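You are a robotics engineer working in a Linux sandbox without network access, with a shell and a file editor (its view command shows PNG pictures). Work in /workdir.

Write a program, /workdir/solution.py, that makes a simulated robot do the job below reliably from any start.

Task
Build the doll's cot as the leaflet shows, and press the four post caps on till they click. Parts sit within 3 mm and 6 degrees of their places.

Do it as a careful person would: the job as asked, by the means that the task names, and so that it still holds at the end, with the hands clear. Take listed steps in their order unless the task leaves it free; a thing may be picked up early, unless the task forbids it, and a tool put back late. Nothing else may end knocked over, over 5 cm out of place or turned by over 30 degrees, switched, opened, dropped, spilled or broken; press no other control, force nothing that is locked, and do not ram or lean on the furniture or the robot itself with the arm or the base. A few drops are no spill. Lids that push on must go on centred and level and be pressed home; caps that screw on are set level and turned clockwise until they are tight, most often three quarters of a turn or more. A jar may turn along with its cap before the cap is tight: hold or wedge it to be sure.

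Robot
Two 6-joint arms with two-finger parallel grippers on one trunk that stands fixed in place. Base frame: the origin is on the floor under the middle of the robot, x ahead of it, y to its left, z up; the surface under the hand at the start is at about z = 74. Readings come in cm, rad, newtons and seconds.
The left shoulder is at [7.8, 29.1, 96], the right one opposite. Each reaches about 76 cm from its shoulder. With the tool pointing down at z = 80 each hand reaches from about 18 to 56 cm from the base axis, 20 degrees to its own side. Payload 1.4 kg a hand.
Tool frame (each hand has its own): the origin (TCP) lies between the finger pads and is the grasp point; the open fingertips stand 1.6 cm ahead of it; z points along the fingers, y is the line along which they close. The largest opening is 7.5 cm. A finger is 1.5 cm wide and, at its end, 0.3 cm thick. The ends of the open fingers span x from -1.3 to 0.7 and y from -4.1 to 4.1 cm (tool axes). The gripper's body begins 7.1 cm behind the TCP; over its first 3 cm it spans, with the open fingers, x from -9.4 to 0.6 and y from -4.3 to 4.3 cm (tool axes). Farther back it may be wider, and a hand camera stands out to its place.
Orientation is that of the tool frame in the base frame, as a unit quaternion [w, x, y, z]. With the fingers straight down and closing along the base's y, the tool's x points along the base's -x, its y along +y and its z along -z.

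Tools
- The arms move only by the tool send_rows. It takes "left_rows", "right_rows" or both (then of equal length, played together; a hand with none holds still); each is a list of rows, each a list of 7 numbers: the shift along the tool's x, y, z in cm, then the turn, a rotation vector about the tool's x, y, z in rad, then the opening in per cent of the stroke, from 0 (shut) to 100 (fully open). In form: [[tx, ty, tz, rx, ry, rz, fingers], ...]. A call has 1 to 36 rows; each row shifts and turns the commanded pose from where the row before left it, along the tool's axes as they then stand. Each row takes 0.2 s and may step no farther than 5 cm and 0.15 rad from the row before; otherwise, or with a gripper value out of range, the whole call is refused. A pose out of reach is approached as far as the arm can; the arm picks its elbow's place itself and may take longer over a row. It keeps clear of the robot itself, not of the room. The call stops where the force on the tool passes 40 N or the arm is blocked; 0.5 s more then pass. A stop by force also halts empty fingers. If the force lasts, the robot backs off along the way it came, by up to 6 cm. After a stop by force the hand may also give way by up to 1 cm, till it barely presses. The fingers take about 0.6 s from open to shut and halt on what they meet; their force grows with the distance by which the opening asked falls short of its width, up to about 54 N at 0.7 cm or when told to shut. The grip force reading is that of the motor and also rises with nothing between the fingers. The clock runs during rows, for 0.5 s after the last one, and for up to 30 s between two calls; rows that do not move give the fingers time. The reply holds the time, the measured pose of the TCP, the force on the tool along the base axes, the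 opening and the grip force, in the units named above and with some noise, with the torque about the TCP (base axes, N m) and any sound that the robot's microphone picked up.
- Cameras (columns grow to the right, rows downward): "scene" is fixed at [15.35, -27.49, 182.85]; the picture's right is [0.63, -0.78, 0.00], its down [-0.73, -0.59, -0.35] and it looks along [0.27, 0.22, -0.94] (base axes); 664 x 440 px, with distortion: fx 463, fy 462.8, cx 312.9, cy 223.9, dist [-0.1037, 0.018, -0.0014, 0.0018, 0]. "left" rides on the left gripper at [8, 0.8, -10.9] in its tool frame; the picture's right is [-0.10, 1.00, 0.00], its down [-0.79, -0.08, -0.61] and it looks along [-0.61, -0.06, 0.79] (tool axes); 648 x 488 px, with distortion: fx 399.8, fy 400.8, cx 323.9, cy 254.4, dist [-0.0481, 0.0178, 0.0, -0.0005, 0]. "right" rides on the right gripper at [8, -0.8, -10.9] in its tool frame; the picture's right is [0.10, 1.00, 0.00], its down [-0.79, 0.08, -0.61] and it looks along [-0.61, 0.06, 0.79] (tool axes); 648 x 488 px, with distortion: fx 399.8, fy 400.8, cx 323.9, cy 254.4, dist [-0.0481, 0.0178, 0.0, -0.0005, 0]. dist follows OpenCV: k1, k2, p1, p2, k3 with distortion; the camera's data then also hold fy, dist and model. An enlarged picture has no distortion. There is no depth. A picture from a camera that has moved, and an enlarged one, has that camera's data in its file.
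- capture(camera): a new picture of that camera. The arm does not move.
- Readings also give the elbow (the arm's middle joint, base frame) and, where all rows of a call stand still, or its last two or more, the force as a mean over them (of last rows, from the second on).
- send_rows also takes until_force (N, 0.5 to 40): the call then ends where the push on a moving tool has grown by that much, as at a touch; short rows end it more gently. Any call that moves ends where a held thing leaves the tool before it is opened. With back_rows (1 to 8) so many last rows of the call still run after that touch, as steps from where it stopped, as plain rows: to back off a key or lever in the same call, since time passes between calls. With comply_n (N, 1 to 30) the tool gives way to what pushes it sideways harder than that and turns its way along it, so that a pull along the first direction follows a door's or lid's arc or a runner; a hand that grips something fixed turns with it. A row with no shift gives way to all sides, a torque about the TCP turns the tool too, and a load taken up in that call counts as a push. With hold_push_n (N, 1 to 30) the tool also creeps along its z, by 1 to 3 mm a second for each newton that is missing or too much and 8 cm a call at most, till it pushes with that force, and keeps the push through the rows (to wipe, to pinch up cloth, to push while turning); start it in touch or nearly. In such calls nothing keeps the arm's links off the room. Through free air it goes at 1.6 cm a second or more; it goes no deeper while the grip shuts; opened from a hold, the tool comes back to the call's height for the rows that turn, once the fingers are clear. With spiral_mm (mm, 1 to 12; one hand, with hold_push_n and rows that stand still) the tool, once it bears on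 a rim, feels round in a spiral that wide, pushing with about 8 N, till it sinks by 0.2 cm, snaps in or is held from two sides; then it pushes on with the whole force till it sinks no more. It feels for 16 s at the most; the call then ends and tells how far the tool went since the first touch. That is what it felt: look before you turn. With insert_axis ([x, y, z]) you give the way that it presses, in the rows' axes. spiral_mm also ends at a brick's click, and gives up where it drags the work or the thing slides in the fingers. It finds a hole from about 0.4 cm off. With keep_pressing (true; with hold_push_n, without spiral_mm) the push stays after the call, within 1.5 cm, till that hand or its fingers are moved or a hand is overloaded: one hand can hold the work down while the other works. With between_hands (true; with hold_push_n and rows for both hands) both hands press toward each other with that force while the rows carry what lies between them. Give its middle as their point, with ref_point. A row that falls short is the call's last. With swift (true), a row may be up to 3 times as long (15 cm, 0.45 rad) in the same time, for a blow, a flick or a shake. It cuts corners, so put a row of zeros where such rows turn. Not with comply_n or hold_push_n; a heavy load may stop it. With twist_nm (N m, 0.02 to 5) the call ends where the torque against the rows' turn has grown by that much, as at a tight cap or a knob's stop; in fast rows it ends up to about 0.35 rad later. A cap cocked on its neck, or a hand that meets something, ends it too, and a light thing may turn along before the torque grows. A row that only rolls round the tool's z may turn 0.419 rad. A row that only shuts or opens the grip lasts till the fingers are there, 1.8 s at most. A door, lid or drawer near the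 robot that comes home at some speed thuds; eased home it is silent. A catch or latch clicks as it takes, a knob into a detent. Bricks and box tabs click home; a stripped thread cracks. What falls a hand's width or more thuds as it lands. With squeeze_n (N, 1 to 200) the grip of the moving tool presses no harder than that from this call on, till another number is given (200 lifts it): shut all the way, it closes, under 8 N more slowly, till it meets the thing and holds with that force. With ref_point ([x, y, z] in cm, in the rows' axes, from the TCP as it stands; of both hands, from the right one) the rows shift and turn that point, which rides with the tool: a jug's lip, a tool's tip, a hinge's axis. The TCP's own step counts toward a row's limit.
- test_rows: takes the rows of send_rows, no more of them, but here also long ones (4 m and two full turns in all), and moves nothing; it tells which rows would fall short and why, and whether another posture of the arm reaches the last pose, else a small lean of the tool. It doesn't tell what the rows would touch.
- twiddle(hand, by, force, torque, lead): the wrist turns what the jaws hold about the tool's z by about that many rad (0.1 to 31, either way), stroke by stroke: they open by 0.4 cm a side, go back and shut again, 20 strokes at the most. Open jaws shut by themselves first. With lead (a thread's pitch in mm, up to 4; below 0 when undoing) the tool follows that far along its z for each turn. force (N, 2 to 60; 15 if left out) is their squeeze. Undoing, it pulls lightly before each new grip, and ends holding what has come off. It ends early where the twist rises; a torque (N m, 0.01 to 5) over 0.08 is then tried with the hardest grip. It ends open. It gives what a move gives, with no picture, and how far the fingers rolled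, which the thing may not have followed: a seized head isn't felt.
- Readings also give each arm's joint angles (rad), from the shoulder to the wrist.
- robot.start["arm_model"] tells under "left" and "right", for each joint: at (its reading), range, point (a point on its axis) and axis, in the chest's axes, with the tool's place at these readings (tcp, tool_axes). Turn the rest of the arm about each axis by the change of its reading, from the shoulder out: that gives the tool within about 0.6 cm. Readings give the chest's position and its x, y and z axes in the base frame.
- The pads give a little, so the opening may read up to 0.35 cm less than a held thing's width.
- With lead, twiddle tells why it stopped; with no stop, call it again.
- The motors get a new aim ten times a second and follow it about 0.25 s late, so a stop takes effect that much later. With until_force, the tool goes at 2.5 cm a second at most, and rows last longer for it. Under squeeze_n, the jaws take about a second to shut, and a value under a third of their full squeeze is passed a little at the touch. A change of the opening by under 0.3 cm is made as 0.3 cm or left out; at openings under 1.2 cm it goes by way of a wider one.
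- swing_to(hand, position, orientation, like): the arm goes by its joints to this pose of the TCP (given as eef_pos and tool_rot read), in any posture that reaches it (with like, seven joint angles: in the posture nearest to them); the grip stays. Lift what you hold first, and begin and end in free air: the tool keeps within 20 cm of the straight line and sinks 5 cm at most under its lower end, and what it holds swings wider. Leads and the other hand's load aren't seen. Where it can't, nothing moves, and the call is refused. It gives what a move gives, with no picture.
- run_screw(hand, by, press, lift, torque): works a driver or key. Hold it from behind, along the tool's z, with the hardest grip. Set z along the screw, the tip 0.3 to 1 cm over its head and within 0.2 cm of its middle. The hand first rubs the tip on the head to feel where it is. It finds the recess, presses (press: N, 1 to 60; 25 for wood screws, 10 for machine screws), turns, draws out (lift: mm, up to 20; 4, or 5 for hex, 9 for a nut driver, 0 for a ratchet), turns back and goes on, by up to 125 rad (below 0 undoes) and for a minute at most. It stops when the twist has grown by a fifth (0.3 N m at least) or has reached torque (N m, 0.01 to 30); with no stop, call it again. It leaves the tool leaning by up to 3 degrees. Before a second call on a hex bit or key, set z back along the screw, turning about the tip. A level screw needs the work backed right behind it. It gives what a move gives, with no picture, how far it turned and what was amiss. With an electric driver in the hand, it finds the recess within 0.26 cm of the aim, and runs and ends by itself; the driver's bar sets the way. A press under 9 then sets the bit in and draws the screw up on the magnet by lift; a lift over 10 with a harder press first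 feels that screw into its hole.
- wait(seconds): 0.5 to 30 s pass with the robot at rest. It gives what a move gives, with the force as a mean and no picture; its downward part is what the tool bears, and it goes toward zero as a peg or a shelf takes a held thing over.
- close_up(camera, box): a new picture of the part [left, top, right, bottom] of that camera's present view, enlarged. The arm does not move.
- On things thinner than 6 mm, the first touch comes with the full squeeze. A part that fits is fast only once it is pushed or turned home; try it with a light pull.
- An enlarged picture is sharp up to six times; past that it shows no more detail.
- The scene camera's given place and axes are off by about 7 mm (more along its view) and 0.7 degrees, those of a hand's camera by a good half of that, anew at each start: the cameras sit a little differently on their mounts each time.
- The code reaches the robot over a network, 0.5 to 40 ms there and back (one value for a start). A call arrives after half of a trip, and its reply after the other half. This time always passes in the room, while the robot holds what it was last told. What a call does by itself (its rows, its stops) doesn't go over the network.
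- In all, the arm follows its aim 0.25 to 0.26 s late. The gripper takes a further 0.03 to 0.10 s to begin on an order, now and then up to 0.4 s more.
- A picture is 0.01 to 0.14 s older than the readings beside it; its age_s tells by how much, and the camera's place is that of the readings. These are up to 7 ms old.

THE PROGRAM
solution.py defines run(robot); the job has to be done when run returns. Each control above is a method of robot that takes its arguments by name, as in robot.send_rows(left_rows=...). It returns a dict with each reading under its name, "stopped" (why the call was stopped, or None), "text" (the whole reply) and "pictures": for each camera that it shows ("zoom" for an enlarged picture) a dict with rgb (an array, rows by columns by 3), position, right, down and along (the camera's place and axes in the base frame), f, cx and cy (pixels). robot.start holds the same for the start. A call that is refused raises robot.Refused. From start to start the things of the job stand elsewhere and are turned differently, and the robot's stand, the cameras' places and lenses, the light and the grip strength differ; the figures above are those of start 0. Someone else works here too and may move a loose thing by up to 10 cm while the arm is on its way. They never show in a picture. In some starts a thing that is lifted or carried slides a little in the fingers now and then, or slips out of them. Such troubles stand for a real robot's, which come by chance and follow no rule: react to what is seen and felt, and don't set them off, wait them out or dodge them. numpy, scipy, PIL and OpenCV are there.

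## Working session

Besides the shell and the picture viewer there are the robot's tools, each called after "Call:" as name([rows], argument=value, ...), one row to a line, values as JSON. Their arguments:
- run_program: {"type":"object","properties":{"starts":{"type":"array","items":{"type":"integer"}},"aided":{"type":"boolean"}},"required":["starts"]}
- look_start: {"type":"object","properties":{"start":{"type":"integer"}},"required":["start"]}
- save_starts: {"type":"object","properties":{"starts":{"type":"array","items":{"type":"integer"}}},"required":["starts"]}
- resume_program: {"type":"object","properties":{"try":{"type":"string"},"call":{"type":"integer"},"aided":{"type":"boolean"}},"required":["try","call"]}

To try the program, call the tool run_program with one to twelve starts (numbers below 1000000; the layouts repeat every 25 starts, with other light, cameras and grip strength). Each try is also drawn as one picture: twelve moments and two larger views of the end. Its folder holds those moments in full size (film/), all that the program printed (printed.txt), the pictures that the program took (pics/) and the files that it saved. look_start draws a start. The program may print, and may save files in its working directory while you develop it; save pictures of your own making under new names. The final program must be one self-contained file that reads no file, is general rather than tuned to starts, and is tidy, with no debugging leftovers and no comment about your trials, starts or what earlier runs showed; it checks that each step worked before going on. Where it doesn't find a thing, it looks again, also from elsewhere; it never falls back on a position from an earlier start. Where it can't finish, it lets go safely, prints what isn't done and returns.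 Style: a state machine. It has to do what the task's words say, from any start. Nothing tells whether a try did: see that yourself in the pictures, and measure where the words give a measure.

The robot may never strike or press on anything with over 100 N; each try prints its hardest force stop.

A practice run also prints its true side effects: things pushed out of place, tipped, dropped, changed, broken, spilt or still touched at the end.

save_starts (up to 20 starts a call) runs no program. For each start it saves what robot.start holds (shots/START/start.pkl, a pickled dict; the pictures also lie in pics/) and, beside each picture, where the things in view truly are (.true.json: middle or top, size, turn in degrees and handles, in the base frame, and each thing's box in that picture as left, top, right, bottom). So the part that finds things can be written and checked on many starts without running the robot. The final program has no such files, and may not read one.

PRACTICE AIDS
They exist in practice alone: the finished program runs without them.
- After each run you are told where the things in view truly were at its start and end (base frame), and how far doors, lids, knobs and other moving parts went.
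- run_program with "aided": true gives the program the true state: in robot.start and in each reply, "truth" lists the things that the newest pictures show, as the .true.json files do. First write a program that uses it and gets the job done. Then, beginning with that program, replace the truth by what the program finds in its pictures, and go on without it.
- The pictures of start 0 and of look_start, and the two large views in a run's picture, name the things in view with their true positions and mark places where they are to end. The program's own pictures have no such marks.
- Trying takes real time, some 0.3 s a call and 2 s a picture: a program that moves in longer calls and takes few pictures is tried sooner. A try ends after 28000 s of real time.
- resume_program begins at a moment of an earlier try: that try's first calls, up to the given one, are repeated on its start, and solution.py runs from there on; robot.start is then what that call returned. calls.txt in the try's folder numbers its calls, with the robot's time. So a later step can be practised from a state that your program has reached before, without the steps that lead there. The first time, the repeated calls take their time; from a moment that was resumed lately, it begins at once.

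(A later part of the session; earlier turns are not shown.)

```bash
cd /workdir && cat src/f_arm.py src/h_route.py src/i_plan.py
```

```text
# ---------------------------------------------------------------- moving an arm

STIFFNESS = np.array([6500.0, 7100.0, 7400.0, 1500.0, 1500.0, 1200.0])  # N cm for each rad that a joint trails
FRICTION = np.radians([0.25, 0.6, 0.5, 0.35, 0.4, 0.4])  # how far a moving joint trails, as a first guess
RELUCTANCE = np.array([12.0, 3.0, 3.0, 0.5, 0.5, 0.3])  # small corrections are left to the wrist, which has less play
NO_FORCE = np.zeros(3), np.zeros(3)


class Trouble(Exception):
    """A step did not work as it should."""


class Link:
    """The robot and its newest readings."""

    def __init__(self, robot):
        self.robot, self.readings = robot, robot.start

    def call(self, control, **arguments):
        try:
            self.readings = getattr(self.robot, control)(**arguments)
        except self.robot.Refused as refusal:
            raise Trouble(f"{control} was refused: {refusal}") from None
        return self.readings


def eased(length):
    """Shares of a way, one for each row, that start and end gently and never step by more than 1 / length."""
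    rows = max(math.ceil(length * math.pi / 2), math.ceil(3 * math.sqrt(length)), 1)
    return (1 - np.cos(np.arange(1, rows + 1) * math.pi / rows)) / 2


class Arm:
    """One soft arm. `q` and `aim` are joint angles as read and as commanded; poses are true ones.

    `effort` is a force, and the point of the tool where it acts, that the arm keeps up while it moves.
    """

    def __init__(self, link, calibration, hand):
        self.link, self.calibration, self.hand = link, calibration, hand
        self.aim, self.friction, self.grip, self.effort = self.q, FRICTION.copy(), 100.0, NO_FORCE
        self.ways = np.zeros(6)  # how each joint last moved, as long as it is still pulled that way

    def reading(self, name):
        return self.link.readings[f"{self.hand}_{name}"]

    @property
    def q(self):
        w, x, y, z = self.reading("tool_rot")
        return inverse(self.hand, pose(Rotation.from_quat([x, y, z, w]).as_matrix(), self.reading("eef_pos")))

    @property
    def pose(self):
        return self.pose_at(self.q)

    @property
    def opening(self):
        return self.reading("opening")

    def limbs(self):
        """The hand and the forearm, as things to keep clear of."""
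        elbow, wrist = chain(self.hand, self.q)[0][2:4]
        along = unit(wrist - elbow)
        side = unit(np.cross((0, 0, 1), along))
        return [Thing(HAND, self.pose), Thing(FOREARM_TUBE, pose(np.c_[side, np.cross(along, side), along], elbow))]

    def pose_at(self, q):
        return self.calibration.tool(self.hand, q)

    def solve(self, T):
        return self.calibration.solve(self.hand, T)

    def strain(self, q, force, point):
        """How far the aim has to lie beyond the joints for a point of the tool to exert a force."""
        return jacobian(self.hand, q, apply(forward(self.hand, q), point))[:3].T @ force / STIFFNESS

    @property
    def lead(self):
        return self.aim - self.q - self.strain(self.q, *self.effort)

    def send(self, aims, still=0, **options):
        """Commands these joint angles in turn, then stands still for some rows. Returns the robot's words."""
        rows, last = [], forward(self.hand, self.aim)
        for T in forward(self.hand, np.clip(np.reshape(aims, (-1, 6)), JOINT_LOW, JOINT_HIGH)):
            step = to_vec(inv(last) @ T)
            count = max(1, math.ceil(max(norm(step[:3]) / 4.5, norm(step[3:]) / 0.14)))
            stops = [between(last, T, i / count) for i in range(count + 1)]
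            rows += [[*map(float, to_vec(inv(a) @ b)), self.grip] for a, b in zip(stops, stops[1:])]
            last = T
        rows += [[0.0] * 6 + [self.grip]] * still
        words, was = "", self.q
        for first in range(0, len(rows), 36):
            reply = self.link.call("send_rows", **{f"{self.hand}_rows": rows[first:first + 36]}, **options)
            words += reply["text"]
            if reply["stopped"] or "out of reach" in reply["text"]:
                self.find_aim()
                raise Trouble(f"the {self.hand} arm {reply['stopped'] or 'fell short'}")
        aim, went = inverse(self.hand, last), self.q - was
        self.ways = np.where(abs(aim - self.aim) < 1e-4, self.ways, np.sign(went) * (abs(went) > 6e-4) * (went * (aim - self.q) > 0))
        self.aim = aim
        return words

    def find_aim(self):
        """After a stop the commanded pose is unknown: commands the pose where the tool is."""
        self.aim, self.ways = self.q, np.zeros(6)
        self.link.call("swing_to", hand=self.hand, position=self.reading("eef_pos"), orientation=self.reading("tool_rot"),
                       like=self.reading("joint angles"))

    def follow(self, path, still=0, free=True):
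        """Runs through these joint angles; each joint is led by as much as its friction makes it trail."""
        aims, lead, last, run = [], np.clip(self.lead, -self.friction, self.friction), self.q, np.zeros(6)
        for q in path:
            run = np.where((q - last) * run >= 0, run, 0) + q - last
            lead = np.where(abs(run) > 0.001, np.sign(run) * self.friction, lead)
            aims.append(q + lead + self.strain(q, *self.effort))
            last = q
        words = self.send(aims, still)
        if free and self.effort is NO_FORCE:
            trailed = np.clip(self.lead * np.sign(run), 0, 0.02)
            self.friction += 0.35 * (trailed - self.friction) * (abs(run) > 0.008)
        return words

    def swing(self, postures, speed=3.0):
        """Goes by the joints through these postures, at most `speed` cm a row."""
        path, last = [], self.q
        for q in postures:
            step = to_vec(inv(forward(self.hand, last)) @ forward(self.hand, q))
            length = max(norm(step[:3]), 28 * norm(step[3:]), 28 * abs(q - last).max()) / speed
            path += [last + share * (q - last) for share in eased(length)]
            last = q
        return self.follow(path, still=1)

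    def glide(self, goal, speed=1.5, still=1, free=True):
        """Takes the tool along a straight line."""
        start = self.pose
        step = to_vec(inv(start) @ goal)
        shares = eased(max(norm(step[:3]), 20 * norm(step[3:])) / speed)
        return self.follow(self.solve(np.array([between(start, goal, share) for share in shares])), still, free)

    def miss(self, goal, point, lever):
        """How far a point of the tool is from its place at the goal, and the turn that is left times a lever."""
        now = self.pose
        return np.r_[apply(goal, point) - apply(now, point), lever * rotvec(goal @ inv(now))]

    def creep(self, goal, point, lever):
        """One small step to a pose. A joint that turns back first has its friction to cross."""
        J = jacobian(self.hand, self.q, apply(self.pose, point)) * np.repeat([1, lever], 3)[:, None]
        step = np.linalg.solve(J.T @ J + np.diag(RELUCTANCE ** 2), J.T @ self.miss(goal, point, lever))
        way = np.sign(step) * (abs(step) * np.linalg.norm(J, axis=0) > 0.02)
        slack = np.maximum(self.friction - self.lead * way, 0) * (way != self.ways)
        return self.send([self.aim + abs(way) * step + 0.8 * way * slack], still=1)

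    def settle(self, goal, point=(0, 0, 0), lever=6.0, within=0.1, tries=4):
        for _ in range(tries):
            if norm(self.miss(goal, point, lever)) < within:
                break
            self.creep(goal, point, lever)

    def press(self, force, point, rows=3):
        """Adds a force, exerted at a point of the tool, to what the arm does now."""
        extra = self.strain(self.q, force, point)
        return self.send([self.aim + extra * (i + 1) / rows for i in range(rows)], still=2)

    def relax(self):
        """Takes the push off what the tool touches, so that it stays put when it comes free."""
        self.effort = NO_FORCE
        self.send([(self.aim + self.q) / 2, self.q], still=1)

    def set_opening(self, opening):
        self.grip = float(np.clip(100 * opening / FULL_OPENING, 0, 100))
        return self.send([], still=2)


# ---------------------------------------------------------------- ways through the room

LEAST_ROOM = 0.8  # how near a planned pose may come to the arm's limits


def azimuth(hand, point):
    return math.atan2(point[1] - shoulder(hand)[1], point[0] - shoulder(hand)[0])


def fan_pose(hand, heading, radius=24.0, height=100.0, pitch=0.0):
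    """A pose high over the near part of the table, facing away from the shoulder."""
    return tool_pose((*shoulder(hand)[:2] + radius * np.array([math.cos(heading), math.sin(heading)]), height), heading, pitch)


def rest_pose(hand):
    return fan_pose(hand, -0.45 * SIDE[hand])


def gaps(poses, balls, things, enough=4.0):
    return np.minimum(clearance(poses, balls, things, enough), height_over_table(poses, balls))


def viewpoints(arm, target, distances):
    """Poses in reach from which the hand's camera looks down at a point, past its fingers."""
    poses = []
    for swerve, pitch, distance in itertools.product(np.linspace(-1.5, 1.5, 11), (-0.2, 0.0, 0.2, 0.4, 0.6), distances):
        T = tool_pose((0, 0, 0), azimuth(arm.hand, target) + swerve, pitch)
        poses.append(shift(*target - apply(T @ MOUNT[arm.hand], distance * unit((0, -0.2, 1)))) @ T)
    poses = np.array(poses)
    return poses[room(arm.solve(poses)) > 1.5]


def in_view(hand, T, point):
    """Whether the camera has a point in its picture, on the near side of the fingers, with the tool at this pose."""
    x, y, z = apply(inv(T @ MOUNT[hand]), point)
    return abs(x) < 0.6 * z and -0.5 * z < y < 0.1 * z


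def escapes(hand, T):
    """Poses above and behind a pose, where a way may begin or end."""
    inward, back = -unit((T[:3, 3] - shoulder(hand)) * [1, 1, 0]), unit(T[:3, 0] * [1, 1, 0] - T[:3, 2] * [1, 1, 0])
    poses = []
    for height, way in itertools.product((0, 2.5, 5, 9, 14, 19), (0 * back, 4 * inward, 10 * inward, 18 * inward, 5 * back, 12 * back)):
        away = moved(T, way + [0, 0, height])
        poses += [away, nudged(away, np.r_[0, 0, 0, 0.35 * np.cross((0, 0, 1), inward)])]
    return poses[2:]


def route(arm, goal, balls, things):
    """Postures on the way to a pose, the goal's too, such that moves by the joints keep the balls clear of the things."""
    hand = arm.hand
    fan = [fan_pose(hand, SIDE[hand] * heading, *rest) for heading in (-0.5, -0.1, 0.3, 0.7, 1.0)
           for rest in ((22, 101, 0.0), (30, 107, 0.45))]
    poses = np.array([arm.pose, goal, *escapes(hand, arm.pose), *escapes(hand, goal), *fan])
    q, free = arm.solve(poses), gaps(poses, balls, things)
    marks = (np.array([(0, 0, 0, 1), (-9, 0, -9, 1), (9, 0, -11, 1), (0, 12, 0, 1)]) @ poses.transpose(0, 2, 1))[..., :3]
    apart = np.linalg.norm(marks[:, None] - marks, axis=-1).max(-1)

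    @functools.cache
    def passable(a, b, margin):
        """The margin is waived near the ends, as far as they are close to something themselves."""
        stops = arm.pose_at(np.linspace(q[a], q[b], 2 + int(apart[a, b] / min(margin, 1.5))))
        funnels = [free[end] - 0.2 + 0.15 * np.linalg.norm(stops[:, :3, 3] - poses[end, :3, 3], axis=1) for end in (0, 1)]
        return (gaps(stops, balls, things, margin) >= np.minimum(np.minimum(*funnels), margin)).all()

    for margin in (2.5, 1.3, 0.6):
        usable = (room(q) > LEAST_ROOM) & (free >= np.minimum(margin, free[:2].min() - 0.1))
        usable[:2] = True
        cost = (apart + 4.0) * np.outer(usable, usable)
        for _ in range(250):
            before, path = csgraph.dijkstra(cost, indices=0, return_predecessors=True)[1], [1]
            if before[1] < 0:
                break
            while path[0]:
                path.insert(0, before[path[0]])
            blocked = next((leg for leg in zip(path, path[1:]) if not passable(*leg, margin)), None)
            if blocked is None:
                return q[path[1:]]
            cost[blocked] = 0
            cost[:, blocked] += 2.0 * (cost[:, blocked] > 0)
    raise Trouble(f"the {hand} arm finds no free way")


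# ---------------------------------------------------------------- grasps and places

LEAST_GAP = 0.2  # between a hand and what it passes on its way straight up or down
HALF_TURNS, ALL_ROUND = (0.0, math.pi), np.arange(16) * math.pi / 8
ACROSS = math.pi / 2


class Slot:
    """A part's place in the frame. On its way down the part enters a guide at each of the heights `entries`."""

    def __init__(self, kinds, x, y, z, *entries):
        self.kinds, self.place, self.entries = kinds, shift(x, y, z), entries
        self.heights = np.linspace(0, entries[0] + 1.5, 2 + int(entries[0] / 2))


BOARDS = (HEADBOARD, FOOTBOARD)
STEPS = [[Slot((SLAT,), x, 0, 3.8, 1.2) for x in (-6.8, 0, 6.8)],
         [Slot(BOARDS, s * POST_X, 0, RAIL_TOP, PIN_TOP - RAIL_TOP, POST_TOP - RAIL_TOP) for s in BOTH],
         [Slot((SPINDLE,), x, s * POST_Y, RAIL_TOP - TENON, TENON) for s in BOTH for x in HOLES_X],
         [Slot((RAIL,), 0, s * POST_Y, POST_TOP, PIN_TOP - POST_TOP) for s in BOTH],
         [Slot((CAP,), sx * POST_X, sy * POST_Y, 14.9, PIN_TOP - 14.9) for sx in BOTH for sy in BOTH]]
SLOTS = [slot for step in STEPS for slot in step]


class Grasps:
    """The ways to hold a kind of thing: poses[shape, turn] is the tool's pose in the thing's axes.

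    A shape is (place, heading, pitch, width, cost); the turns are those that leave the thing as it was.
    """

    def __init__(self, shapes, turns, lift, spare):
        self.poses = np.array([[turn(z=t) @ tool_pose(*shape[:3]) for t in turns] for shape in shapes])
        self.widths, self.costs = np.array([shape[3:] for shape in shapes]).T
        self.heights, self.spare = np.linspace(0, lift, 3), spare


def tip_drop(pitch):
    """How far the fingertips reach below the TCP."""
    return max(z * math.cos(pitch) + max(front * math.sin(pitch), back * math.sin(pitch)) for z, front, back, _, _ in FINGER_SECTIONS[:2])


def board_grasps(kind):
    profile = kind.body.corners[kind.body.corners[:, 2] > 1]
    tops = {y: profile[abs(profile[:, 1] - y).argmin(), 2] for y in (0, -1.9, -3.8)}
    return Grasps([((0, y, top - 0.9), ACROSS, p, 0.6, 0.08 * abs(y) + 0.5 * abs(p - 0.3))
                   for y, top in tops.items() for p in np.arange(0, 1.3, 0.15)], HALF_TURNS, 4.0, 0.9)


PITCHES = np.arange(0, 0.8, 0.15)
GRASPS = {
    SLAT: Grasps([((0, -y, 0.15 + tip_drop(p)), ACROSS, p, 3.6, 0.1 * y + p) for y in (0, 1.5, 3) for p in PITCHES], HALF_TURNS, 4.0, 0.8),
    RAIL: Grasps([((-x, 0, 0.2 + tip_drop(p)), 0, p, 2.2, 0.15 * x + p) for x in (0, 2.3, 4.6) for p in PITCHES], HALF_TURNS, 4.0, 0.8),
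    HEADBOARD: board_grasps(HEADBOARD),
    FOOTBOARD: board_grasps(FOOTBOARD),
    SPINDLE: Grasps([((0, 0, 9.0 - 1.5 * p), 0, p, 1.24, 1.5 * p) for p in np.arange(0, 0.95, 0.15)], ALL_ROUND, 3.5, 0.8),
    CAP: Grasps([((0, 0, 0.3 + tip_drop(p)), 0, p, 2.3, 1.5 * p) for p in PITCHES], ALL_ROUND, 4.0, 0.9),
    FRAME: Grasps([((x, s * 5.9, 2.65 + tip_drop(p)), 0, p, 3.2, 0.1 * abs(x) + p) for s in BOTH for x in (-5, -3, 0, 3) for p in (0.1, 0.3, 0.5)]
                  + [((s * POST_X, -1.5, 2.65 + tip_drop(p)), ACROSS, p, 2.2, 1.5 + p) for s in BOTH for p in (0.2, 0.4)], HALF_TURNS, 4.0, 0.9)}
RELEASE = 0.45  # how far each finger backs off to let go


def reach_costs(arm, poses, heights):
    """How awkward each pose and the way straight up from it is for an arm; infinite where it is out of reach."""
    q = arm.solve(np.array([raised(poses, height) for height in (heights[0], heights[-1])]))
    reach = room(q).min(0)
    return np.where(reach > LEAST_ROOM, 2.5 / np.maximum(reach, LEAST_ROOM) + 0.1 * q[0, ..., 5] ** 2, np.inf)


def gap_costs(hand, poses, heights, openings, things, wanted=True):
    """How tight the room for the hand is at poses[shape, turn] and on the way up; infinite where it would touch."""
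    gap, wanted = np.zeros(poses.shape[:2]), np.broadcast_to(wanted, poses.shape[:2])
    for opening in np.unique(openings):
        some, balls = wanted & (openings == opening)[:, None], hand_balls(hand, opening)
        if some.any():
            stack = [raised(poses[some], height) for height in heights]
            gap[some] = clearance(stack, balls, things, 2.0).reshape(len(heights), -1).min(0) * (height_over_table(poses[some], balls) > 0)
    return np.where(gap > LEAST_GAP, 0.5 / np.maximum(gap, LEAST_GAP), np.inf)


def grasp_costs(arm, kind, place, things, heights=None):
    """The cost of each grasp of a thing at this place: to take it, or with `heights` to put it there."""
    grasps = GRASPS[kind]
    openings = grasps.widths + 2 * (grasps.spare if heights is None else RELEASE)
    poses, heights = place @ grasps.poses, grasps.heights if heights is None else heights
    costs = reach_costs(arm, poses, heights)
    return costs + gap_costs(arm.hand, poses, heights, openings, things, np.isfinite(costs))


class Transfer:
    """The best plan for an arm to take a thing and put it somewhere, from the costs of the grasps at both ends.

    `target` is where the thing ends: in the frame's axes if it goes into a slot, else in the room's.
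    """

    def __init__(self, arm, thing, taking, putting, target, slot=None):
        grasps = GRASPS[thing.kind]
        costs = grasps.costs + taking.min(1) + putting.min(1)
        shape = costs.argmin()
        self.arm, self.thing, self.slot, self.cost = arm, thing, slot, costs[shape]
        self.grasp = grasps.poses[shape, taking[shape].argmin()]
        self.target = target @ grasps.poses[shape, putting[shape].argmin()] @ inv(self.grasp)
        self.width, self.spare, self.lift = grasps.widths[shape], grasps.spare, grasps.heights[-1]


def cheapest(plans):
    return min((plan for plan in plans if np.isfinite(plan.cost)), key=lambda plan: plan.cost, default=None)
```

```bash
cd /workdir && cat src/g_sight.py
```

```text
# ---------------------------------------------------------------- finding things

# How freely things are fitted: shifts in cm and turns in rad, in the room's axes or, in a hand, the tool's.
ON_TABLE = np.array([1.0, 1.0, 0.25, 0.006, 0.006, 0.1])
IN_PLACE = np.array([0.05, 0.05, 0.4, 0.03, 0.03, 0.01])
IN_HAND = np.array([0.12, 0.06, 0.12, 0.012, 0.01, 0.012])
SLID = np.array([0.6, 0.06, 0.6, 0.012, 0.12, 0.012])
FRAME_MOVED, FRAME_NUDGED = np.array([3.0, 3.0, 0.2]), np.array([0.1, 0.1, 0.008])
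FRAME_FLOOR = [0.02] * 3 + [0.001] * 3
HELD_FLOOR = [0.02] * 3 + [0.003] * 3
FINGER_FLOOR = [0.03, 0.03, 0.04, 0.01, 0.01, 0.01]


def nudged(T, x):
    """The pose shifted along, and turned about, the room's axes."""
    return shift(*(T[:3, 3] + x[:3])) @ turn(*x[3:]) @ pose(T[:3, :3])


class View:
    """A picture from a hand's camera, with the readings of that moment."""

    def __init__(self, calibration, hand, q, opening, picture):
        self.calibration, self.hand, self.q, self.opening, self.picture = calibration, hand, q, opening, picture

    @property
    def camera(self):
        return self.calibration.camera(self.hand, self.q)

    def fingers(self):
        return hand_scene(self.calibration.mount(self.hand), self.opening)

    def scene(self, things):
        back = inv(self.camera)
        return [(thing.kind.body, back @ thing.pose) for thing in things] + self.fingers()

    def ground(self, rays, height):
        """Where rays of the camera meet a level plane, and how far off that is."""
        camera = self.camera
        rays = rays @ camera[:3, :3].T
        distance = (height - camera[2, 3]) / np.minimum(rays[..., 2], -0.05)
        return camera[:3, 3] + rays * distance[..., None], distance


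class Sight:
    """The kit's things and where the pictures show them. A thing whose root has no place is not found yet."""

    def __init__(self, link, calibration):
        self.link, self.calibration, self.greys = link, calibration, {hand: [] for hand in SIDE}
        self.frame, stand, rack = Thing(FRAME), Thing(STAND), Thing(RACK)
        self.kit = [self.frame, Thing(LEAFLET), *(Thing(kind) for kind in [RAIL] * 2 + [SLAT] * 3 + [CAP] * 4), stand, rack]
        self.kit += [Thing(SPINDLE, place, stand) for place in STAND_PLACES]
        self.kit += [Thing(kind, place, rack) for kind, place in RACK_PLACES.items()]

    def known(self, but=()):
        return [thing for thing in self.kit if thing.root.place is not None and thing not in but]

    def missing(self):
        return [thing for thing in self.kit if thing.place is None]

    def group(self, root):
        return [root] + [thing for thing in self.kit if thing.parent is root]

    def look(self, arm):
        greys = self.greys[arm.hand]
        picture = Picture(self.link.robot.capture(camera=arm.hand)["pictures"][arm.hand])
        if len(greys) < 7:
            greys.append(picture.grey)
        picture.grey = np.median(greys, axis=0)
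        return View(self.calibration, arm.hand, arm.q, arm.opening, picture)

    # ---- the camera's seat on the hand

    def learn_mount(self, views):
        """Finds the open fingers in the mean of some views, where all else is blurred."""
        hand, calibration, picture = views[0].hand, self.calibration, copy.copy(views[0].picture)
        picture.rgb, picture.masks = np.mean([view.picture.rgb for view in views], axis=0), {}
        for view in views:
            view.picture.grey = picture.grey = views[-1].picture.grey
        tool = inv(calibration.mount(hand))

        def scene_at(T):
            return hand_scene(inv(T), views[0].opening)

        scene = scene_at(tool)
        outlines = [Outline(picture, scene, i) for i in range(2)]
        points = np.vstack([apply(scene[o.index][1], o.points) for o in outlines])[::2]
        across = np.vstack([o.across for o in outlines])[::2].astype(np.float32)
        shifts = np.array(list(itertools.product(*[np.arange(-0.8, 0.81, 0.06)] * 2, np.arange(-1.05, 1.1, 0.15))))
        pixels, dark = picture.project(points + shifts[:, None]).astype(np.float32), picture.mask(METAL, 1)
        inner, outer = (cv2.remap(dark, pixels + d * across, None, cv2.INTER_LINEAR) for d in (-2, 2))
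        first = shift(*shifts[np.tanh(2 * (inner - outer)).mean(1).argmax()]) @ tool
        fit = calibration.fit(picture, lambda x: inv(calibration.mount(hand, x)), scene_at, FINGER_FLOOR, (5, 3, 2), first, 2)
        if not fit.good(100, 0.4, 0.1):
            raise Trouble(f"the {hand} camera does not show its fingers")
        calibration.learn(fit)

    # ---- the frame

    def fit_frame(self, view, first):
        calibration, others = self.calibration, self.known(but=[self.frame])
        rails = [thing for thing in others if thing.kind is RAIL and thing.parent is self.frame]
        others = rails + [thing for thing in others if thing not in rails]
        held = view.scene([thing for thing in others if isinstance(thing.parent, Arm)])
        around = [(thing.kind.body, inv(self.frame.pose) @ thing.pose) for thing in others if not isinstance(thing.parent, Arm)]
        return calibration.fit(view.picture, lambda x: inv(calibration.camera(view.hand, view.q, x)) @ calibration.frame(x),
                               lambda T: [(FRAME.body, T)] + [(body, T @ place) for body, place in around] + held,
                               FRAME_FLOOR, (10, 6, 3, 2), first, 1 + len(rails))

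    def frame_guesses(self, view, wide):
        """Poses of the frame before the camera, the likeliest first, and whether the frame would have moved."""
        if self.frame.place is not None:
            yield None, False
            scene = view.scene([self.frame] + self.known(but=[self.frame]))
            first = slide(view.picture, scene, rolls=np.linspace(-0.08, 0.08, 5))[0] @ scene[0][1]
            yield first, False
            yield first, True
        if wide:
            for T in self.guesses(view, self.frame):
                scene = [(FRAME.body, inv(view.camera) @ T)] + view.fingers()
                yield slide(view.picture, scene, 20, np.linspace(-0.1, 0.1, 7))[0] @ scene[0][1], True

    def sight_frame(self, view, wide=False):
        """Finds the frame in a view and learns from it. Returns the fit, or None."""
        calibration, was = self.calibration, self.frame.place
        calibration.renew_play(view.hand, view.q)
        before = calibration.x.copy(), calibration.P.copy()
        for first, anew in self.frame_guesses(view, wide):
            if anew:
                T = view.camera @ first
                if was is not None and abs(wrap(yaw_of(T) - yaw_of(was))) > math.pi / 2:
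                    first, T = first @ turn(z=math.pi), T @ turn(z=math.pi)
                calibration.put_frame(T, FRAME_MOVED)
                self.frame.place = calibration.frame()
            fit = self.fit_frame(view, first)
            if fit.good(200 if anew else 100, 0.55 if anew else 0.5) and norm(fit.x) < 6:
                calibration.learn(fit)
                self.frame.place = calibration.frame()
                return fit
            (calibration.x, calibration.P), self.frame.place = (v.copy() for v in before), was
        return None

    # ---- loose things

    def seeds(self, view, root):
        """Places on the table where a view shows the thing's colour and nothing known accounts for it."""
        kind, picture = root.kind, view.picture
        if kind is LEAFLET:
            return [self.frame.pose[:2, 3] + [behind, 0] for behind in (16, 26, 36)], 10.0
        free = ~picture.cover(view.scene(self.known(but=self.group(root))), 4)
        v, u = np.nonzero((picture.mask(kind.material, 4)[:free.shape[0], :free.shape[1]] > 0.6) & free)
        level = TABLE + min(kind.height / 2, 5)
        points, distance = view.ground(picture.rays(4 * np.c_[u, v] + 1.5), level)
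        area = (4 / picture.f[0]) ** 2 * distance ** 3 / (view.camera[2, 3] - level)
        cell, seeds = max(3.0, 0.6 * kind.half.max()), []
        cells = np.floor(points[:, :2] / cell)
        for one in np.unique(cells[(distance < 85) & (points[:, 0] > 8)], axis=0):
            inside = (cells == one).all(1)
            if area[inside].sum() > min(0.5 * kind.half.prod(), 0.12 * cell ** 2):
                seeds.append((area[inside].sum(), points[inside, :2].mean(0)))
        return [seed for _, seed in sorted(seeds, key=lambda s: -s[0])[:24]], cell

    def guesses(self, view, root):
        """Poses at which the thing's outline lies on its colours, best first."""
        members = [(thing.kind.body, np.eye(4) if thing is root else thing.place) for thing in self.group(root)]
        members, back, fingers = members[:1] if root is self.frame else members, inv(view.camera), view.fingers()
        kind, middle = root.kind, np.array([0, 0, min(root.kind.height / 2, 5)])
        period = 2 * math.pi if kind is RACK else kind.symmetry
        yaws = np.linspace(-0.3, 0.3, 9) if kind is LEAFLET else np.arange(0, period + 0.01, min(1.7 / kind.half.max(), 0.3))

        def slid(T, reach):
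            was = apply(back @ T, middle)
            M, score = slide(view.picture, [(body, back @ T @ place) for body, place in members] + fingers,
                             view.picture.f[0] * reach / norm(was), shrink=4, tracked=len(members))
            return score, flat(*view.ground(unit(apply(M, was)), TABLE + middle[2])[0][:2], TABLE, yaw_of(T))

        seeds, reach = self.seeds(view, root)
        found = []
        for seed in seeds:
            T = max((slid(flat(*seed, TABLE, yaw), reach) for yaw in yaws), key=lambda guess: guess[0])[1]
            found.append(max((slid(T @ turn(z=d), 2.0) for d in (-0.08, -0.04, 0, 0.04, 0.08)), key=lambda guess: guess[0]))
        return [T for score, T in sorted(found, key=lambda guess: -guess[0])[:4] if score > 0.2]

    def fit_loose(self, view, root, reaches=(10, 6, 3, 2)):
        """Fits a thing on the table, with all that stands in it."""
        group, back, start = self.group(root), inv(view.camera), root.pose
        members = [(thing.kind.body, inv(start) @ thing.pose) for thing in group]
        start, rest = flat(*start[:2, 3], TABLE, yaw_of(start)), view.scene(self.known(but=group))

        def scene_of(x):
            T = back @ nudged(start, x)
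            return [(body, T @ place) for body, place in members] + rest

        fit = Fit(view.picture, scene_of, ON_TABLE, reaches, len(members))
        fit.pose = nudged(start, fit.x)
        return fit

    def agreement(self, views, root):
        """The share of the thing's outline that all the views confirm."""
        group = self.group(root)
        scenes = [(view.picture, view.scene(group + self.known(but=group))) for view in views]
        outlines = [Outline(picture, scene, i, most=100).search(3) for picture, scene in scenes for i in range(len(group))]
        return joined(outlines, "coloured").sum() / ((~joined(outlines, "faint")).sum() + 10)

    def overlaps(self, root):
        waist = skin_balls(root.kind, np.eye(4)) * [1, 1, 0, 0] + [0, 0, min(root.kind.height / 2, 1.2), 0]
        return root.kind is not LEAFLET and clearance(root.pose, waist, self.known(but=self.group(root)))[0] < -0.35

    def find(self, root, views):
        """Searches the views for a thing that has no place."""
        for view in views:
            for T in self.guesses(view, root):
                root.place = T
                fit = self.fit_loose(view, root)
                root.place = fit.pose
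                if fit.good(30, 0.35 if root.kind is LEAFLET else 0.6) and not self.overlaps(root) and self.agreement(views, root) > 0.45:
                    return fit
            root.place = None
        return None

    def sight_loose(self, view, root):
        """Finds a thing on the table anew, where it was or elsewhere in the view."""
        was, group = root.place, self.group(root)
        scene = view.scene(group + self.known(but=group))
        for reach in (0, 50):
            if reach:
                middle = apply(slide(view.picture, scene, reach, tracked=len(group))[0] @ scene[0][1], (0, 0, root.kind.height / 2))
                root.place = flat(*view.ground(unit(middle), TABLE + root.kind.height / 2)[0][:2], TABLE, yaw_of(was))
            fit = self.fit_loose(view, root, (16, 10, 6, 3, 2))
            if fit.good(30, 0.6, 0.3):
                root.place = fit.pose
                return fit
        root.place = None
        return self.find(root, [view])

    def nearest_first(self, views, point):
        """The views that have a point well inside their picture."""
        seen = [(apply(inv(view.camera), point), view) for view in views]
        return [view for at, view in sorted(seen, key=lambda s: norm(s[0])) if at[2] > 5 and view.picture.inside(view.picture.project(at), 25)]

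    def take_stock(self, views):
        """Finds what has no place yet, and places the rest anew. Tells whether the frame is among them."""
        if self.frame.place is None:
            views = sorted(views, key=lambda view: -view.picture.mask(WOOD, 4).sum())
            first = next((view for view in views if self.sight_frame(view, wide=True)), None)
            if first is None:
                return False
            for view in sorted(views, key=lambda view: view.hand != first.hand):
                if view is not first:
                    self.sight_frame(view)
        for root in self.kit[1:]:
            if root.parent is None and (root.place is not None or self.find(root, views)):
                for view in self.nearest_first(views, apply(root.pose, (0, 0, root.kind.height / 2)))[:4]:
                    fit = self.fit_loose(view, root)
                    if fit.good(30, 0.6, 0.4):
                        root.place = fit.pose
                        break
        return True

    # ---- parts in a hand or in the frame

    def fit_placed(self, view, part):
        start, back, rest = part.pose, inv(view.camera), view.scene(self.known(but=[part]))
        return Fit(view.picture, lambda x: [(part.kind.body, back @ nudged(start, x))] + rest, IN_PLACE, (8, 4, 2))

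    def sight_held(self, view, part):
        """Finds how a part lies between the fingers of either hand, also after it has slid. Returns the fit, or None."""
        calibration, arm, rest = self.calibration, part.parent, view.scene(self.known(but=[part]))
        calibration.renew_play(arm.hand, arm.q)
        before = calibration.P

        def seen_at(x):
            return inv(calibration.camera(view.hand, view.q, x)) @ calibration.tool(arm.hand, arm.q, x) @ calibration.held(x)

        def fitted(spread, reaches):
            calibration.P = before.copy()
            calibration.doubt(calibration.HELD, spread)
            return calibration.fit(view.picture, seen_at, lambda T: [(part.kind.body, T)] + rest, HELD_FLOOR, reaches), calibration.P

        fit, doubted = fitted(IN_HAND / 5, (8, 4, 2))
        if not fit.good(25, 0.75, 0.4) or norm(fit.x) > 3:
            for reaches in ((12, 6, 3, 2), (30, 18, 10, 6, 3, 2)):
                slid = fitted(SLID, reaches)
                if slid[0].hits > 1.18 * fit.hits + 3 * (norm(slid[0].x) - norm(fit.x)):
                    fit, doubted = slid
        if not fit.good(25, 0.5, 0.0):
            calibration.P = before
            return None
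        calibration.P = doubted
        calibration.learn(fit)
        part.place = calibration.held()
        return fit
```

```bash
cd /workdir && cat src/m_job.py tools/devwrap.py tools/build.py tools/brief.py exp/all.py
```

```text
# ---------------------------------------------------------------- the job

SURVEY = {"left": (-0.9, -0.6, -0.3, 0.0, 0.3), "right": (0.9, 0.55, 0.2, -0.1, -0.4, -0.7)}  # headings
CALIBRATION_VIEWS = 4


class Job:
    """The state machine: each state does one step and returns the next state."""

    def __init__(self, robot):
        self.link, self.calibration = Link(robot), Calibration()
        self.arms = {hand: Arm(self.link, self.calibration, hand) for hand in SIDE}
        self.sight = Sight(self.link, self.calibration)
        self.frame, self.filled, self.plan, self.skipped = self.sight.frame, {}, None, set()

    # ---- getting about

    def other(self, arm):
        return next(other for other in self.arms.values() if other is not arm)

    def load(self, arm):
        return [thing for thing in self.sight.kit if arm in (thing.parent, thing.root.parent)]

    def obstacles(self, arm, but=()):
        """All that the hand has to keep clear of."""
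        return self.sight.known(but=[*but, *self.load(arm)]) + self.other(arm).limbs() + [Thing(TRUNK, shift(-2, 0, TABLE))]

    def travel(self, arm, goal):
        balls = np.vstack([hand_balls(arm.hand, arm.opening)] + [skin_balls(thing.kind, inv(arm.pose) @ thing.pose) for thing in self.load(arm)])
        arm.swing(route(arm, goal, balls, self.obstacles(arm)))

    def rest(self, arm):
        if norm(arm.pose[:3, 3] - rest_pose(arm.hand)[:3, 3]) > 4:
            self.travel(arm, rest_pose(arm.hand))

    def free_viewpoints(self, arm, target, distances):
        poses = viewpoints(arm, target, distances)
        if self.sight.missing():
            poses = poses[poses[:, 2, 3] > 96]
        return poses[gaps(poses, hand_balls(arm.hand, arm.opening), self.obstacles(arm)) > 3] if len(poses) else poses

    # ---- states

    def survey(self):
        """Each hand looks over its side of the table."""
        for arm in self.arms.values():
            arm.find_aim()
            self.rest(arm)
        views = []
        for hand, arm in self.arms.items():
            own = []
            for i, heading in enumerate(SURVEY[hand]):
                self.travel(arm, fan_pose(hand, heading, *((26, 105, 0.3) if i % 2 else (20, 100, 0.0))))
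                own.append(self.sight.look(arm))
            self.rest(arm)
            self.sight.learn_mount(own)
            views += own
        self.views = views
        if not self.sight.take_stock(views):
            raise Trouble("the frame is not in sight")
        return self.calibrate

    def calibrate(self):
        """Each hand looks at the frame from several sides, which tells how the hand truly lies."""
        for hand, arm in self.arms.items():
            poses = self.free_viewpoints(arm, apply(self.frame.pose, (0, 0, 6)), (26, 33, 41, 50, 60))
            postures = arm.solve(poses)
            taken = [view.q for view in self.views if view.hand == hand]
            for _ in range(CALIBRATION_VIEWS):
                novelty = np.linalg.norm((postures[:, None] - taken) * [1, 1, 1, 1, 1, 0.5], axis=2).min(1)
                self.travel(arm, poses[novelty.argmax()])
                taken.append(arm.q)
                self.views.append(self.sight.look(arm))
                self.sight.sight_frame(self.views[-1], wide=True)
            self.rest(arm)
        self.sight.take_stock(self.views)
        self.views = []
        return self.choose

    def spare_parts(self, slot):
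        return [thing for thing in self.sight.known() if thing.kind in slot.kinds and thing.parent is not self.frame]

    def direct_plan(self, slot):
        plans = []
        for arm in self.arms.values():
            puttings = {kind: grasp_costs(arm, kind, self.frame.pose @ slot.place, self.sight.known(), slot.heights) for kind in slot.kinds}
            for part in self.spare_parts(slot):
                if np.isfinite(puttings[part.kind]).any():
                    taking = grasp_costs(arm, part.kind, part.pose, self.sight.known(but=[part]))
                    plans.append(Transfer(arm, part, taking, puttings[part.kind], slot.place, slot))
        return cheapest(plans)

    def choose(self):
        for step in STEPS:
            slots = [slot for slot in step if slot not in self.filled and slot not in self.skipped]
            for slot in sorted(slots, key=lambda slot: -apply(self.frame.pose, slot.place[:3, 3])[0]):
                self.plan = self.direct_plan(slot)
                if self.plan:
                    return self.take
                self.skipped.add(slot)
        return None

    def take(self):
        """Goes to the thing and looks at it from close by."""
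        plan = self.plan
        arm, thing, was = plan.arm, plan.thing, plan.thing.pose
        self.rest(self.other(arm))
        arm.set_opening(plan.width + 2 * plan.spare)
        start, middle = raised(was @ plan.grasp, plan.lift), apply(was, (0, 0, thing.kind.height / 2))
        if thing.kind in BOARDS or not in_view(arm.hand, start, middle):
            poses = self.free_viewpoints(arm, middle, (20, 26, 33))
            start = poses[np.linalg.norm(arm.solve(poses) - arm.solve(start), axis=1).argmin()]
        self.travel(arm, start)
        if not self.sight.sight_loose(self.sight.look(arm), thing.root):
            raise Trouble(f"the {thing.kind.name} is gone")
        change = to_vec(inv(was) @ thing.pose)
        dbg("change", change)
        if norm(change[:3]) > 1.5 or norm(change[3:]) > 0.2:
            return self.choose
        return self.grip

    def grip(self):
        plan = self.plan
        arm, thing, goal = plan.arm, plan.thing, plan.thing.pose @ plan.grasp
        if norm(to_vec(inv(arm.pose) @ raised(goal, plan.lift))) > 2:
            self.travel(arm, raised(goal, plan.lift))
        arm.glide(raised(goal, 2.5))
        arm.glide(raised(goal, 0.4))
        arm.settle(goal, within=0.12, tries=3)
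        dbg("grasp miss", arm.miss(goal, (0, 0, 0), 6))
        arm.set_opening(plan.width + 0.3)
        arm.set_opening(0)
        dbg("opening", arm.opening, plan.width)
        if not -0.5 < arm.opening - plan.width < 0.3:
            raise Trouble(f"the fingers missed the {thing.kind.name}")
        off = to_vec(inv(arm.pose) @ goal) * [1, 0, 1, 0, 1, 0]
        thing.place, thing.parent = from_vec(off) @ inv(plan.grasp), arm
        self.calibration.put_held(thing.place, IN_HAND)
        arm.glide(raised(arm.pose, plan.lift), free=False)
        return self.carry

    def aim_at(self, height):
        """The tool's pose that has the held part so high above its place."""
        return raised(self.frame.pose @ self.plan.target, height) @ inv(self.plan.thing.place)

    def offset(self):
        """Where the held part's foot is, in the axes of its place."""
        return (inv(self.frame.pose @ self.plan.target) @ self.plan.thing.pose)[:3, 3]

    def watch(self, arm, part):
        """Takes a hand to where its camera sees the face of a board in the other hand."""
        foot = part.pose[:3, 3]
        poses = self.free_viewpoints(arm, foot, (22, 27, 33, 40, 50, 60))
        lines = (poses @ MOUNT[arm.hand])[:, :3, 3] - foot
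        along = np.array([shift(*foot + share * line) for line in lines for share in np.linspace(0.2, 0.9, 8)])
        clear = clearance(along, np.zeros((1, 4)), part.parent.limbs()).reshape(len(poses), -1).min(1)
        scores = abs(unit(lines) @ part.pose[:3, 0]) - 0.012 * np.linalg.norm(lines, axis=1) + 0.15 * clear
        self.travel(arm, poses[scores.argmax()])

    def carry(self):
        arm, part = self.plan.arm, self.plan.thing
        self.travel(arm, self.aim_at(self.plan.slot.entries[0] + 1.5))
        if part.kind in BOARDS:
            self.watch(self.other(arm), part)
        return self.insert

    def sight_both(self):
        """Looks at the frame and at the held part. A board stands edgewise to its own hand's camera, so both hands look."""
        arm, part = self.plan.arm, self.plan.thing
        view = self.sight.look(self.other(arm) if part.kind in BOARDS else arm)
        if not self.sight.sight_frame(view, wide=True):
            raise Trouble("the frame is out of sight")
        if not self.sight.sight_held(view, part):
            raise Trouble(f"the {part.kind.name} is not seen in the hand")
        if part.kind in BOARDS:
            self.sight.sight_frame(self.sight.look(arm))

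    def creep_to(self, height):
        part = self.plan.thing
        self.plan.arm.creep(self.aim_at(height), part.place[:3, 3], max(6.0, part.kind.half.max()))

    def align(self, height):
        """Brings the held part to rest so high above its place, by sight."""
        arm, part = self.plan.arm, self.plan.thing
        lever = max(6.0, part.kind.half.max())
        for _ in range(3):
            for stop in np.arange(height, self.offset()[2] - 0.3, 0.5)[::-1]:
                self.creep_to(stop)
            arm.settle(self.aim_at(height), part.place[:3, 3], lever, 0.07)
            before = arm.miss(self.aim_at(height), part.place[:3, 3], lever)
            self.sight_both()
            miss = arm.miss(self.aim_at(height), part.place[:3, 3], lever)
            dbg("miss", before, "seen", miss)
            if norm(miss[:2]) < 0.1:
                break

    def insert(self):
        plan = self.plan
        arm, part, entry = plan.arm, plan.thing, plan.slot.entries[-1]
        self.sight_both()
        for height in plan.slot.entries[:-1]:
            self.align(height + 0.6)
        for attempt in range(7):
            self.align(entry + 0.5)
            foot = part.place[:3, 3]
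            for stop in (0.3, 0.1, -0.15):
                self.creep_to(entry + stop)
                dbg("  creep", self.offset() - [0, 0, entry])
            arm.glide(raised(arm.pose, -0.5), free=False)
            dbg("  glide", self.offset() - [0, 0, entry])
            arm.press((0, 0, -4), foot)
            dbg("  press", self.offset() - [0, 0, entry])
            if self.offset()[2] < entry - 0.45:
                break
            arm.relax()
            arm.glide(self.aim_at(entry + 1.2), free=False)
            self.sight_both()
        else:
            raise Trouble(f"the {part.kind.name} does not go in")
        arm.glide(self.aim_at(0), speed=0.8, free=False)
        dbg("  down", self.offset())
        for force in (5, 5, 5, 5, 5, 5) if part.kind is CAP else (4, 4, 4):
            words = arm.press((0, 0, -force), foot)
            dbg("  home", self.offset(), arm.reading("ft_force"))
            if "click" in words or part.kind is not CAP and self.offset()[2] < 0.1:
                break
        arm.relax()
        arm.set_opening(plan.width + 2 * RELEASE)
        part.place, part.parent = plan.target, self.frame
        self.filled[plan.slot] = part
        arm.glide(raised(arm.pose, 3.0))
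        self.calibration.doubt(self.calibration.FRAME, FRAME_NUDGED)
        view = self.sight.look(self.other(arm) if part.kind in BOARDS else arm)
        self.sight.sight_frame(view)
        fit = self.sight.fit_placed(view, part)
        dbg("placed", fit.count, round(fit.share, 2), fit.x, truth_error(self.sight, part))
        return self.choose


def run(robot):
    job = Job(robot)
    state = job.survey
    while state:
        state = state()


# ================================================================ development wrapper
import pickle, time, io, base64, traceback, sys
np.set_printoptions(precision=3, suppress=True, linewidth=200)
LOG = open("log.txt", "w")
CALLS = [0]
PICS = [0]
T0 = time.process_time()


def dbg(*a):
    print(f"[{CALLS[0]} p{PICS[0]} {time.process_time() - T0:.0f}s]", *a, file=LOG, flush=True)


class Spy:
    def __init__(s, robot):
        s.robot, s.start, s.Refused, s.truth, s.trace = robot, robot.start, robot.Refused, {}, []

    def __getattr__(s, name):
        def f(**k):
            CALLS[0] += 1
            r = getattr(s.robot, name)(**k)
            if r.get("pictures"):
                PICS[0] += 1
                s.last_truth = r.get("truth")
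            if r.get("stopped"):
                dbg("STOPPED", r["stopped"])
            t = r.get("text", "")
            if "sound" in t or "short" in t or "click" in t or "thud" in t:
                dbg("TEXT", [l for l in t.split("\n") if any(w in l for w in ("sound", "short", "click", "thud"))])
            return r
        return f


class Pk(pickle.Pickler):
    def persistent_id(s, o):
        if isinstance(o, Spy):
            return "ROBOT"
        if isinstance(o, Picture) and not s.pictures:
            return "NONE"
        if isinstance(o, Slot):
            return SLOTS.index(o)
        if isinstance(o, (Kind, type)):
            for k, v in globals().items():
                if v is o and k not in ("Rotation", "ConvexHull"):
                    return k


def dump(job, name, state, pictures=False):
    with open(name, "wb") as f:
        p = Pk(f); p.pictures = pictures; p.dump((job, state, CALLS[0]))


def undump(data, robot):
    u = pickle.Unpickler(io.BytesIO(data))
    u.persistent_load = lambda k: robot if k == "ROBOT" else None if k == "NONE" else SLOTS[k] if isinstance(k, int) else globals()[k]
    return u.load()


_look = Sight.look
VIEWS = []
def look(self, arm):
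    v = _look(self, arm)
    VIEWS.append(dict(pic=PICS[0], call=CALLS[0], hand=v.hand, q=v.q, opening=v.opening, grey=v.picture.grey, x=self.calibration.x.copy(), P=self.calibration.P.copy(), gripped=self.calibration.gripped, readings={k: v for k, v in self.link.readings.items() if k not in ('pictures', 'truth')}, poses=[None if t.root.place is None else t.pose for t in self.kit], truth=self.link.robot.last_truth))
    v.number = PICS[0]
    return v
Sight.look = look

_sf = Sight.sight_frame
def sight_frame(self, view, wide=False):
    f = _sf(self, view, wide)
    dbg("frame in", view.number, view.hand, f and f"{f.count} {f.share:.2f} {f.colour:.2f} {f.support:.2f} x={norm(f.x):.1f}", self.calibration.x[56:59])
    return f
Sight.sight_frame = sight_frame

def truth_error(sight, part):
    """estimated minus true centre of the part, in the frame's axes"""
    th = sight.link.robot.last_truth or []
    F = [t for t in th if t["name"] == "cot frame"]
    if not F:
        return None
    yaw = math.radians(F[0]["yaw"]); own = yaw_of(sight.frame.pose)
    T = flat(*F[0]["centre"][:2], 74, own + wrap(yaw - own, math.pi))
    mine = apply(inv(sight.frame.pose) @ part.pose, (0, 0, part.kind.height / 2))
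    best = min(th, key=lambda t: norm(apply(inv(T), t["centre"]) - mine) + 9 * (t is F[0]))
    return (mine - apply(inv(T), best["centre"])).round(2), best["tilt"]


def fs(f):
    return f and f"n={f.count} {f.share:.2f} {f.colour:.2f} {f.support:.2f} x={norm(f.x):.1f}"
_sh = Sight.sight_held
def sight_held(self, view, part):
    f = _sh(self, view, part)
    dbg("  held in", view.number, fs(f), self.calibration.x[59:], "ERR", truth_error(self, part))
    return f
Sight.sight_held = sight_held
_sl = Sight.sight_loose
def sight_loose(self, view, root):
    f = _sl(self, view, root)
    dbg("  loose", root.kind.name, view.number, fs(f))
    return f
Sight.sight_loose = sight_loose


def run(robot):
    spy = Spy(robot)
    if RESUME:
        job, state, CALLS[0] = undump(base64.b64decode(RESUME), spy)
        state = getattr(job, state)
    else:
        job = Job(spy)
        state = job.survey
    try:
        while state:
            p = getattr(job, "plan", None)
            dbg("==", state.__name__, *([p.arm.hand, p.thing.kind.name, p.thing.pose[:2, 3].round(), "to", p.target[:3, 3].round(1), f"pitch {math.acos(min(1, -p.grasp[2, 2])):.2f} at", p.grasp[:3, 3].round(1), f"cost {p.cost:.1f}"] if p and state.__name__ in ("take", "drag") else []))
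            dump(job, f"state_{CALLS[0]:04d}_{state.__name__}.pk", state.__name__)
            if STOP(job, state):
                break
            state = job.step(state) if hasattr(job, "step") else state()
    except Exception:
        dbg(traceback.format_exc())
        print("EXC", traceback.format_exc()[-300:])
    dump(job, "state_end.pk", state and state.__name__)
    pickle.dump(VIEWS, open("views.pk", "wb"))
    dbg("end")
    END(job)


RESUME = None
STOP = lambda job, state: False
END = lambda job: None
"""build.py [final] | [extra.py ...] [resume=path]"""
import sys,glob,base64
s=''.join(open(f).read() for f in sorted(glob.glob('/workdir/src/*.py')))
a=sys.argv[1:]
if a!=['final']:
    s+=open('/workdir/tools/devwrap.py').read()
    for x in a:
        if x.startswith('resume='): s+=f"\nRESUME={base64.b64encode(open(x[7:],'rb').read())!r}\n"
        else: s+='\n'+open(x).read()
open('/workdir/solution.py','w').write(s)
compile(s,'solution.py','exec')
"""brief.py DIR : one line for each part"""
import sys,re
for d in sys.argv[1:]:
    print(d); line=''
    for l in open(d+'/log.txt'):
        m=re.match(r'\[(\d+) p(\d+) \d+s\] (.*)',l)
        if not m: 
            if 'Trouble:' in l or 'Error' in l: line+=' !!'+l.strip()[-70:]
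            continue
        c,p,t=m.groups(); t=re.sub(r' +',' ',t).strip().replace('[ ','[')
        if t.startswith('== take') or t.startswith('== drag'):
            print(line); line=f'{c}/p{p} '+re.sub(r' at \[.*\]','',t[3:]).replace('take ','')+' :'
        elif t.startswith('== ') and t[3:] not in('grip','carry','insert','choose'): line+=' <'+t[3:]+'>'
        elif t.startswith('press'): line+=' P%.1f'%float(re.findall(r'-?[\d.]+',t)[2])
        elif t.startswith('home'): line+=' H%.2f'%float(re.findall(r'-?[\d.]+',t)[2])
        elif t.startswith('held'): e=re.search(r'ERR \(array\((\[.*\])\)',t); last=e and e.group(1).replace(' ',''); line+=' None' if 'None' in t[:22] else ''
        elif t.startswith('creep') and last: line+=' '+last; last=None
        elif t.startswith('placed'): line+=' placed'+t[t.find('(array')+7:].replace(' ','') if 'array' in t else ' placed'
        elif t.startswith(('TEXT','STOPPED','TROUBLE','NOTE')): line+=' '+t[:110]
    print(line)
END = lambda job: print("filled", len(job.filled), CALLS, PICS, round(time.process_time()-T0))
```

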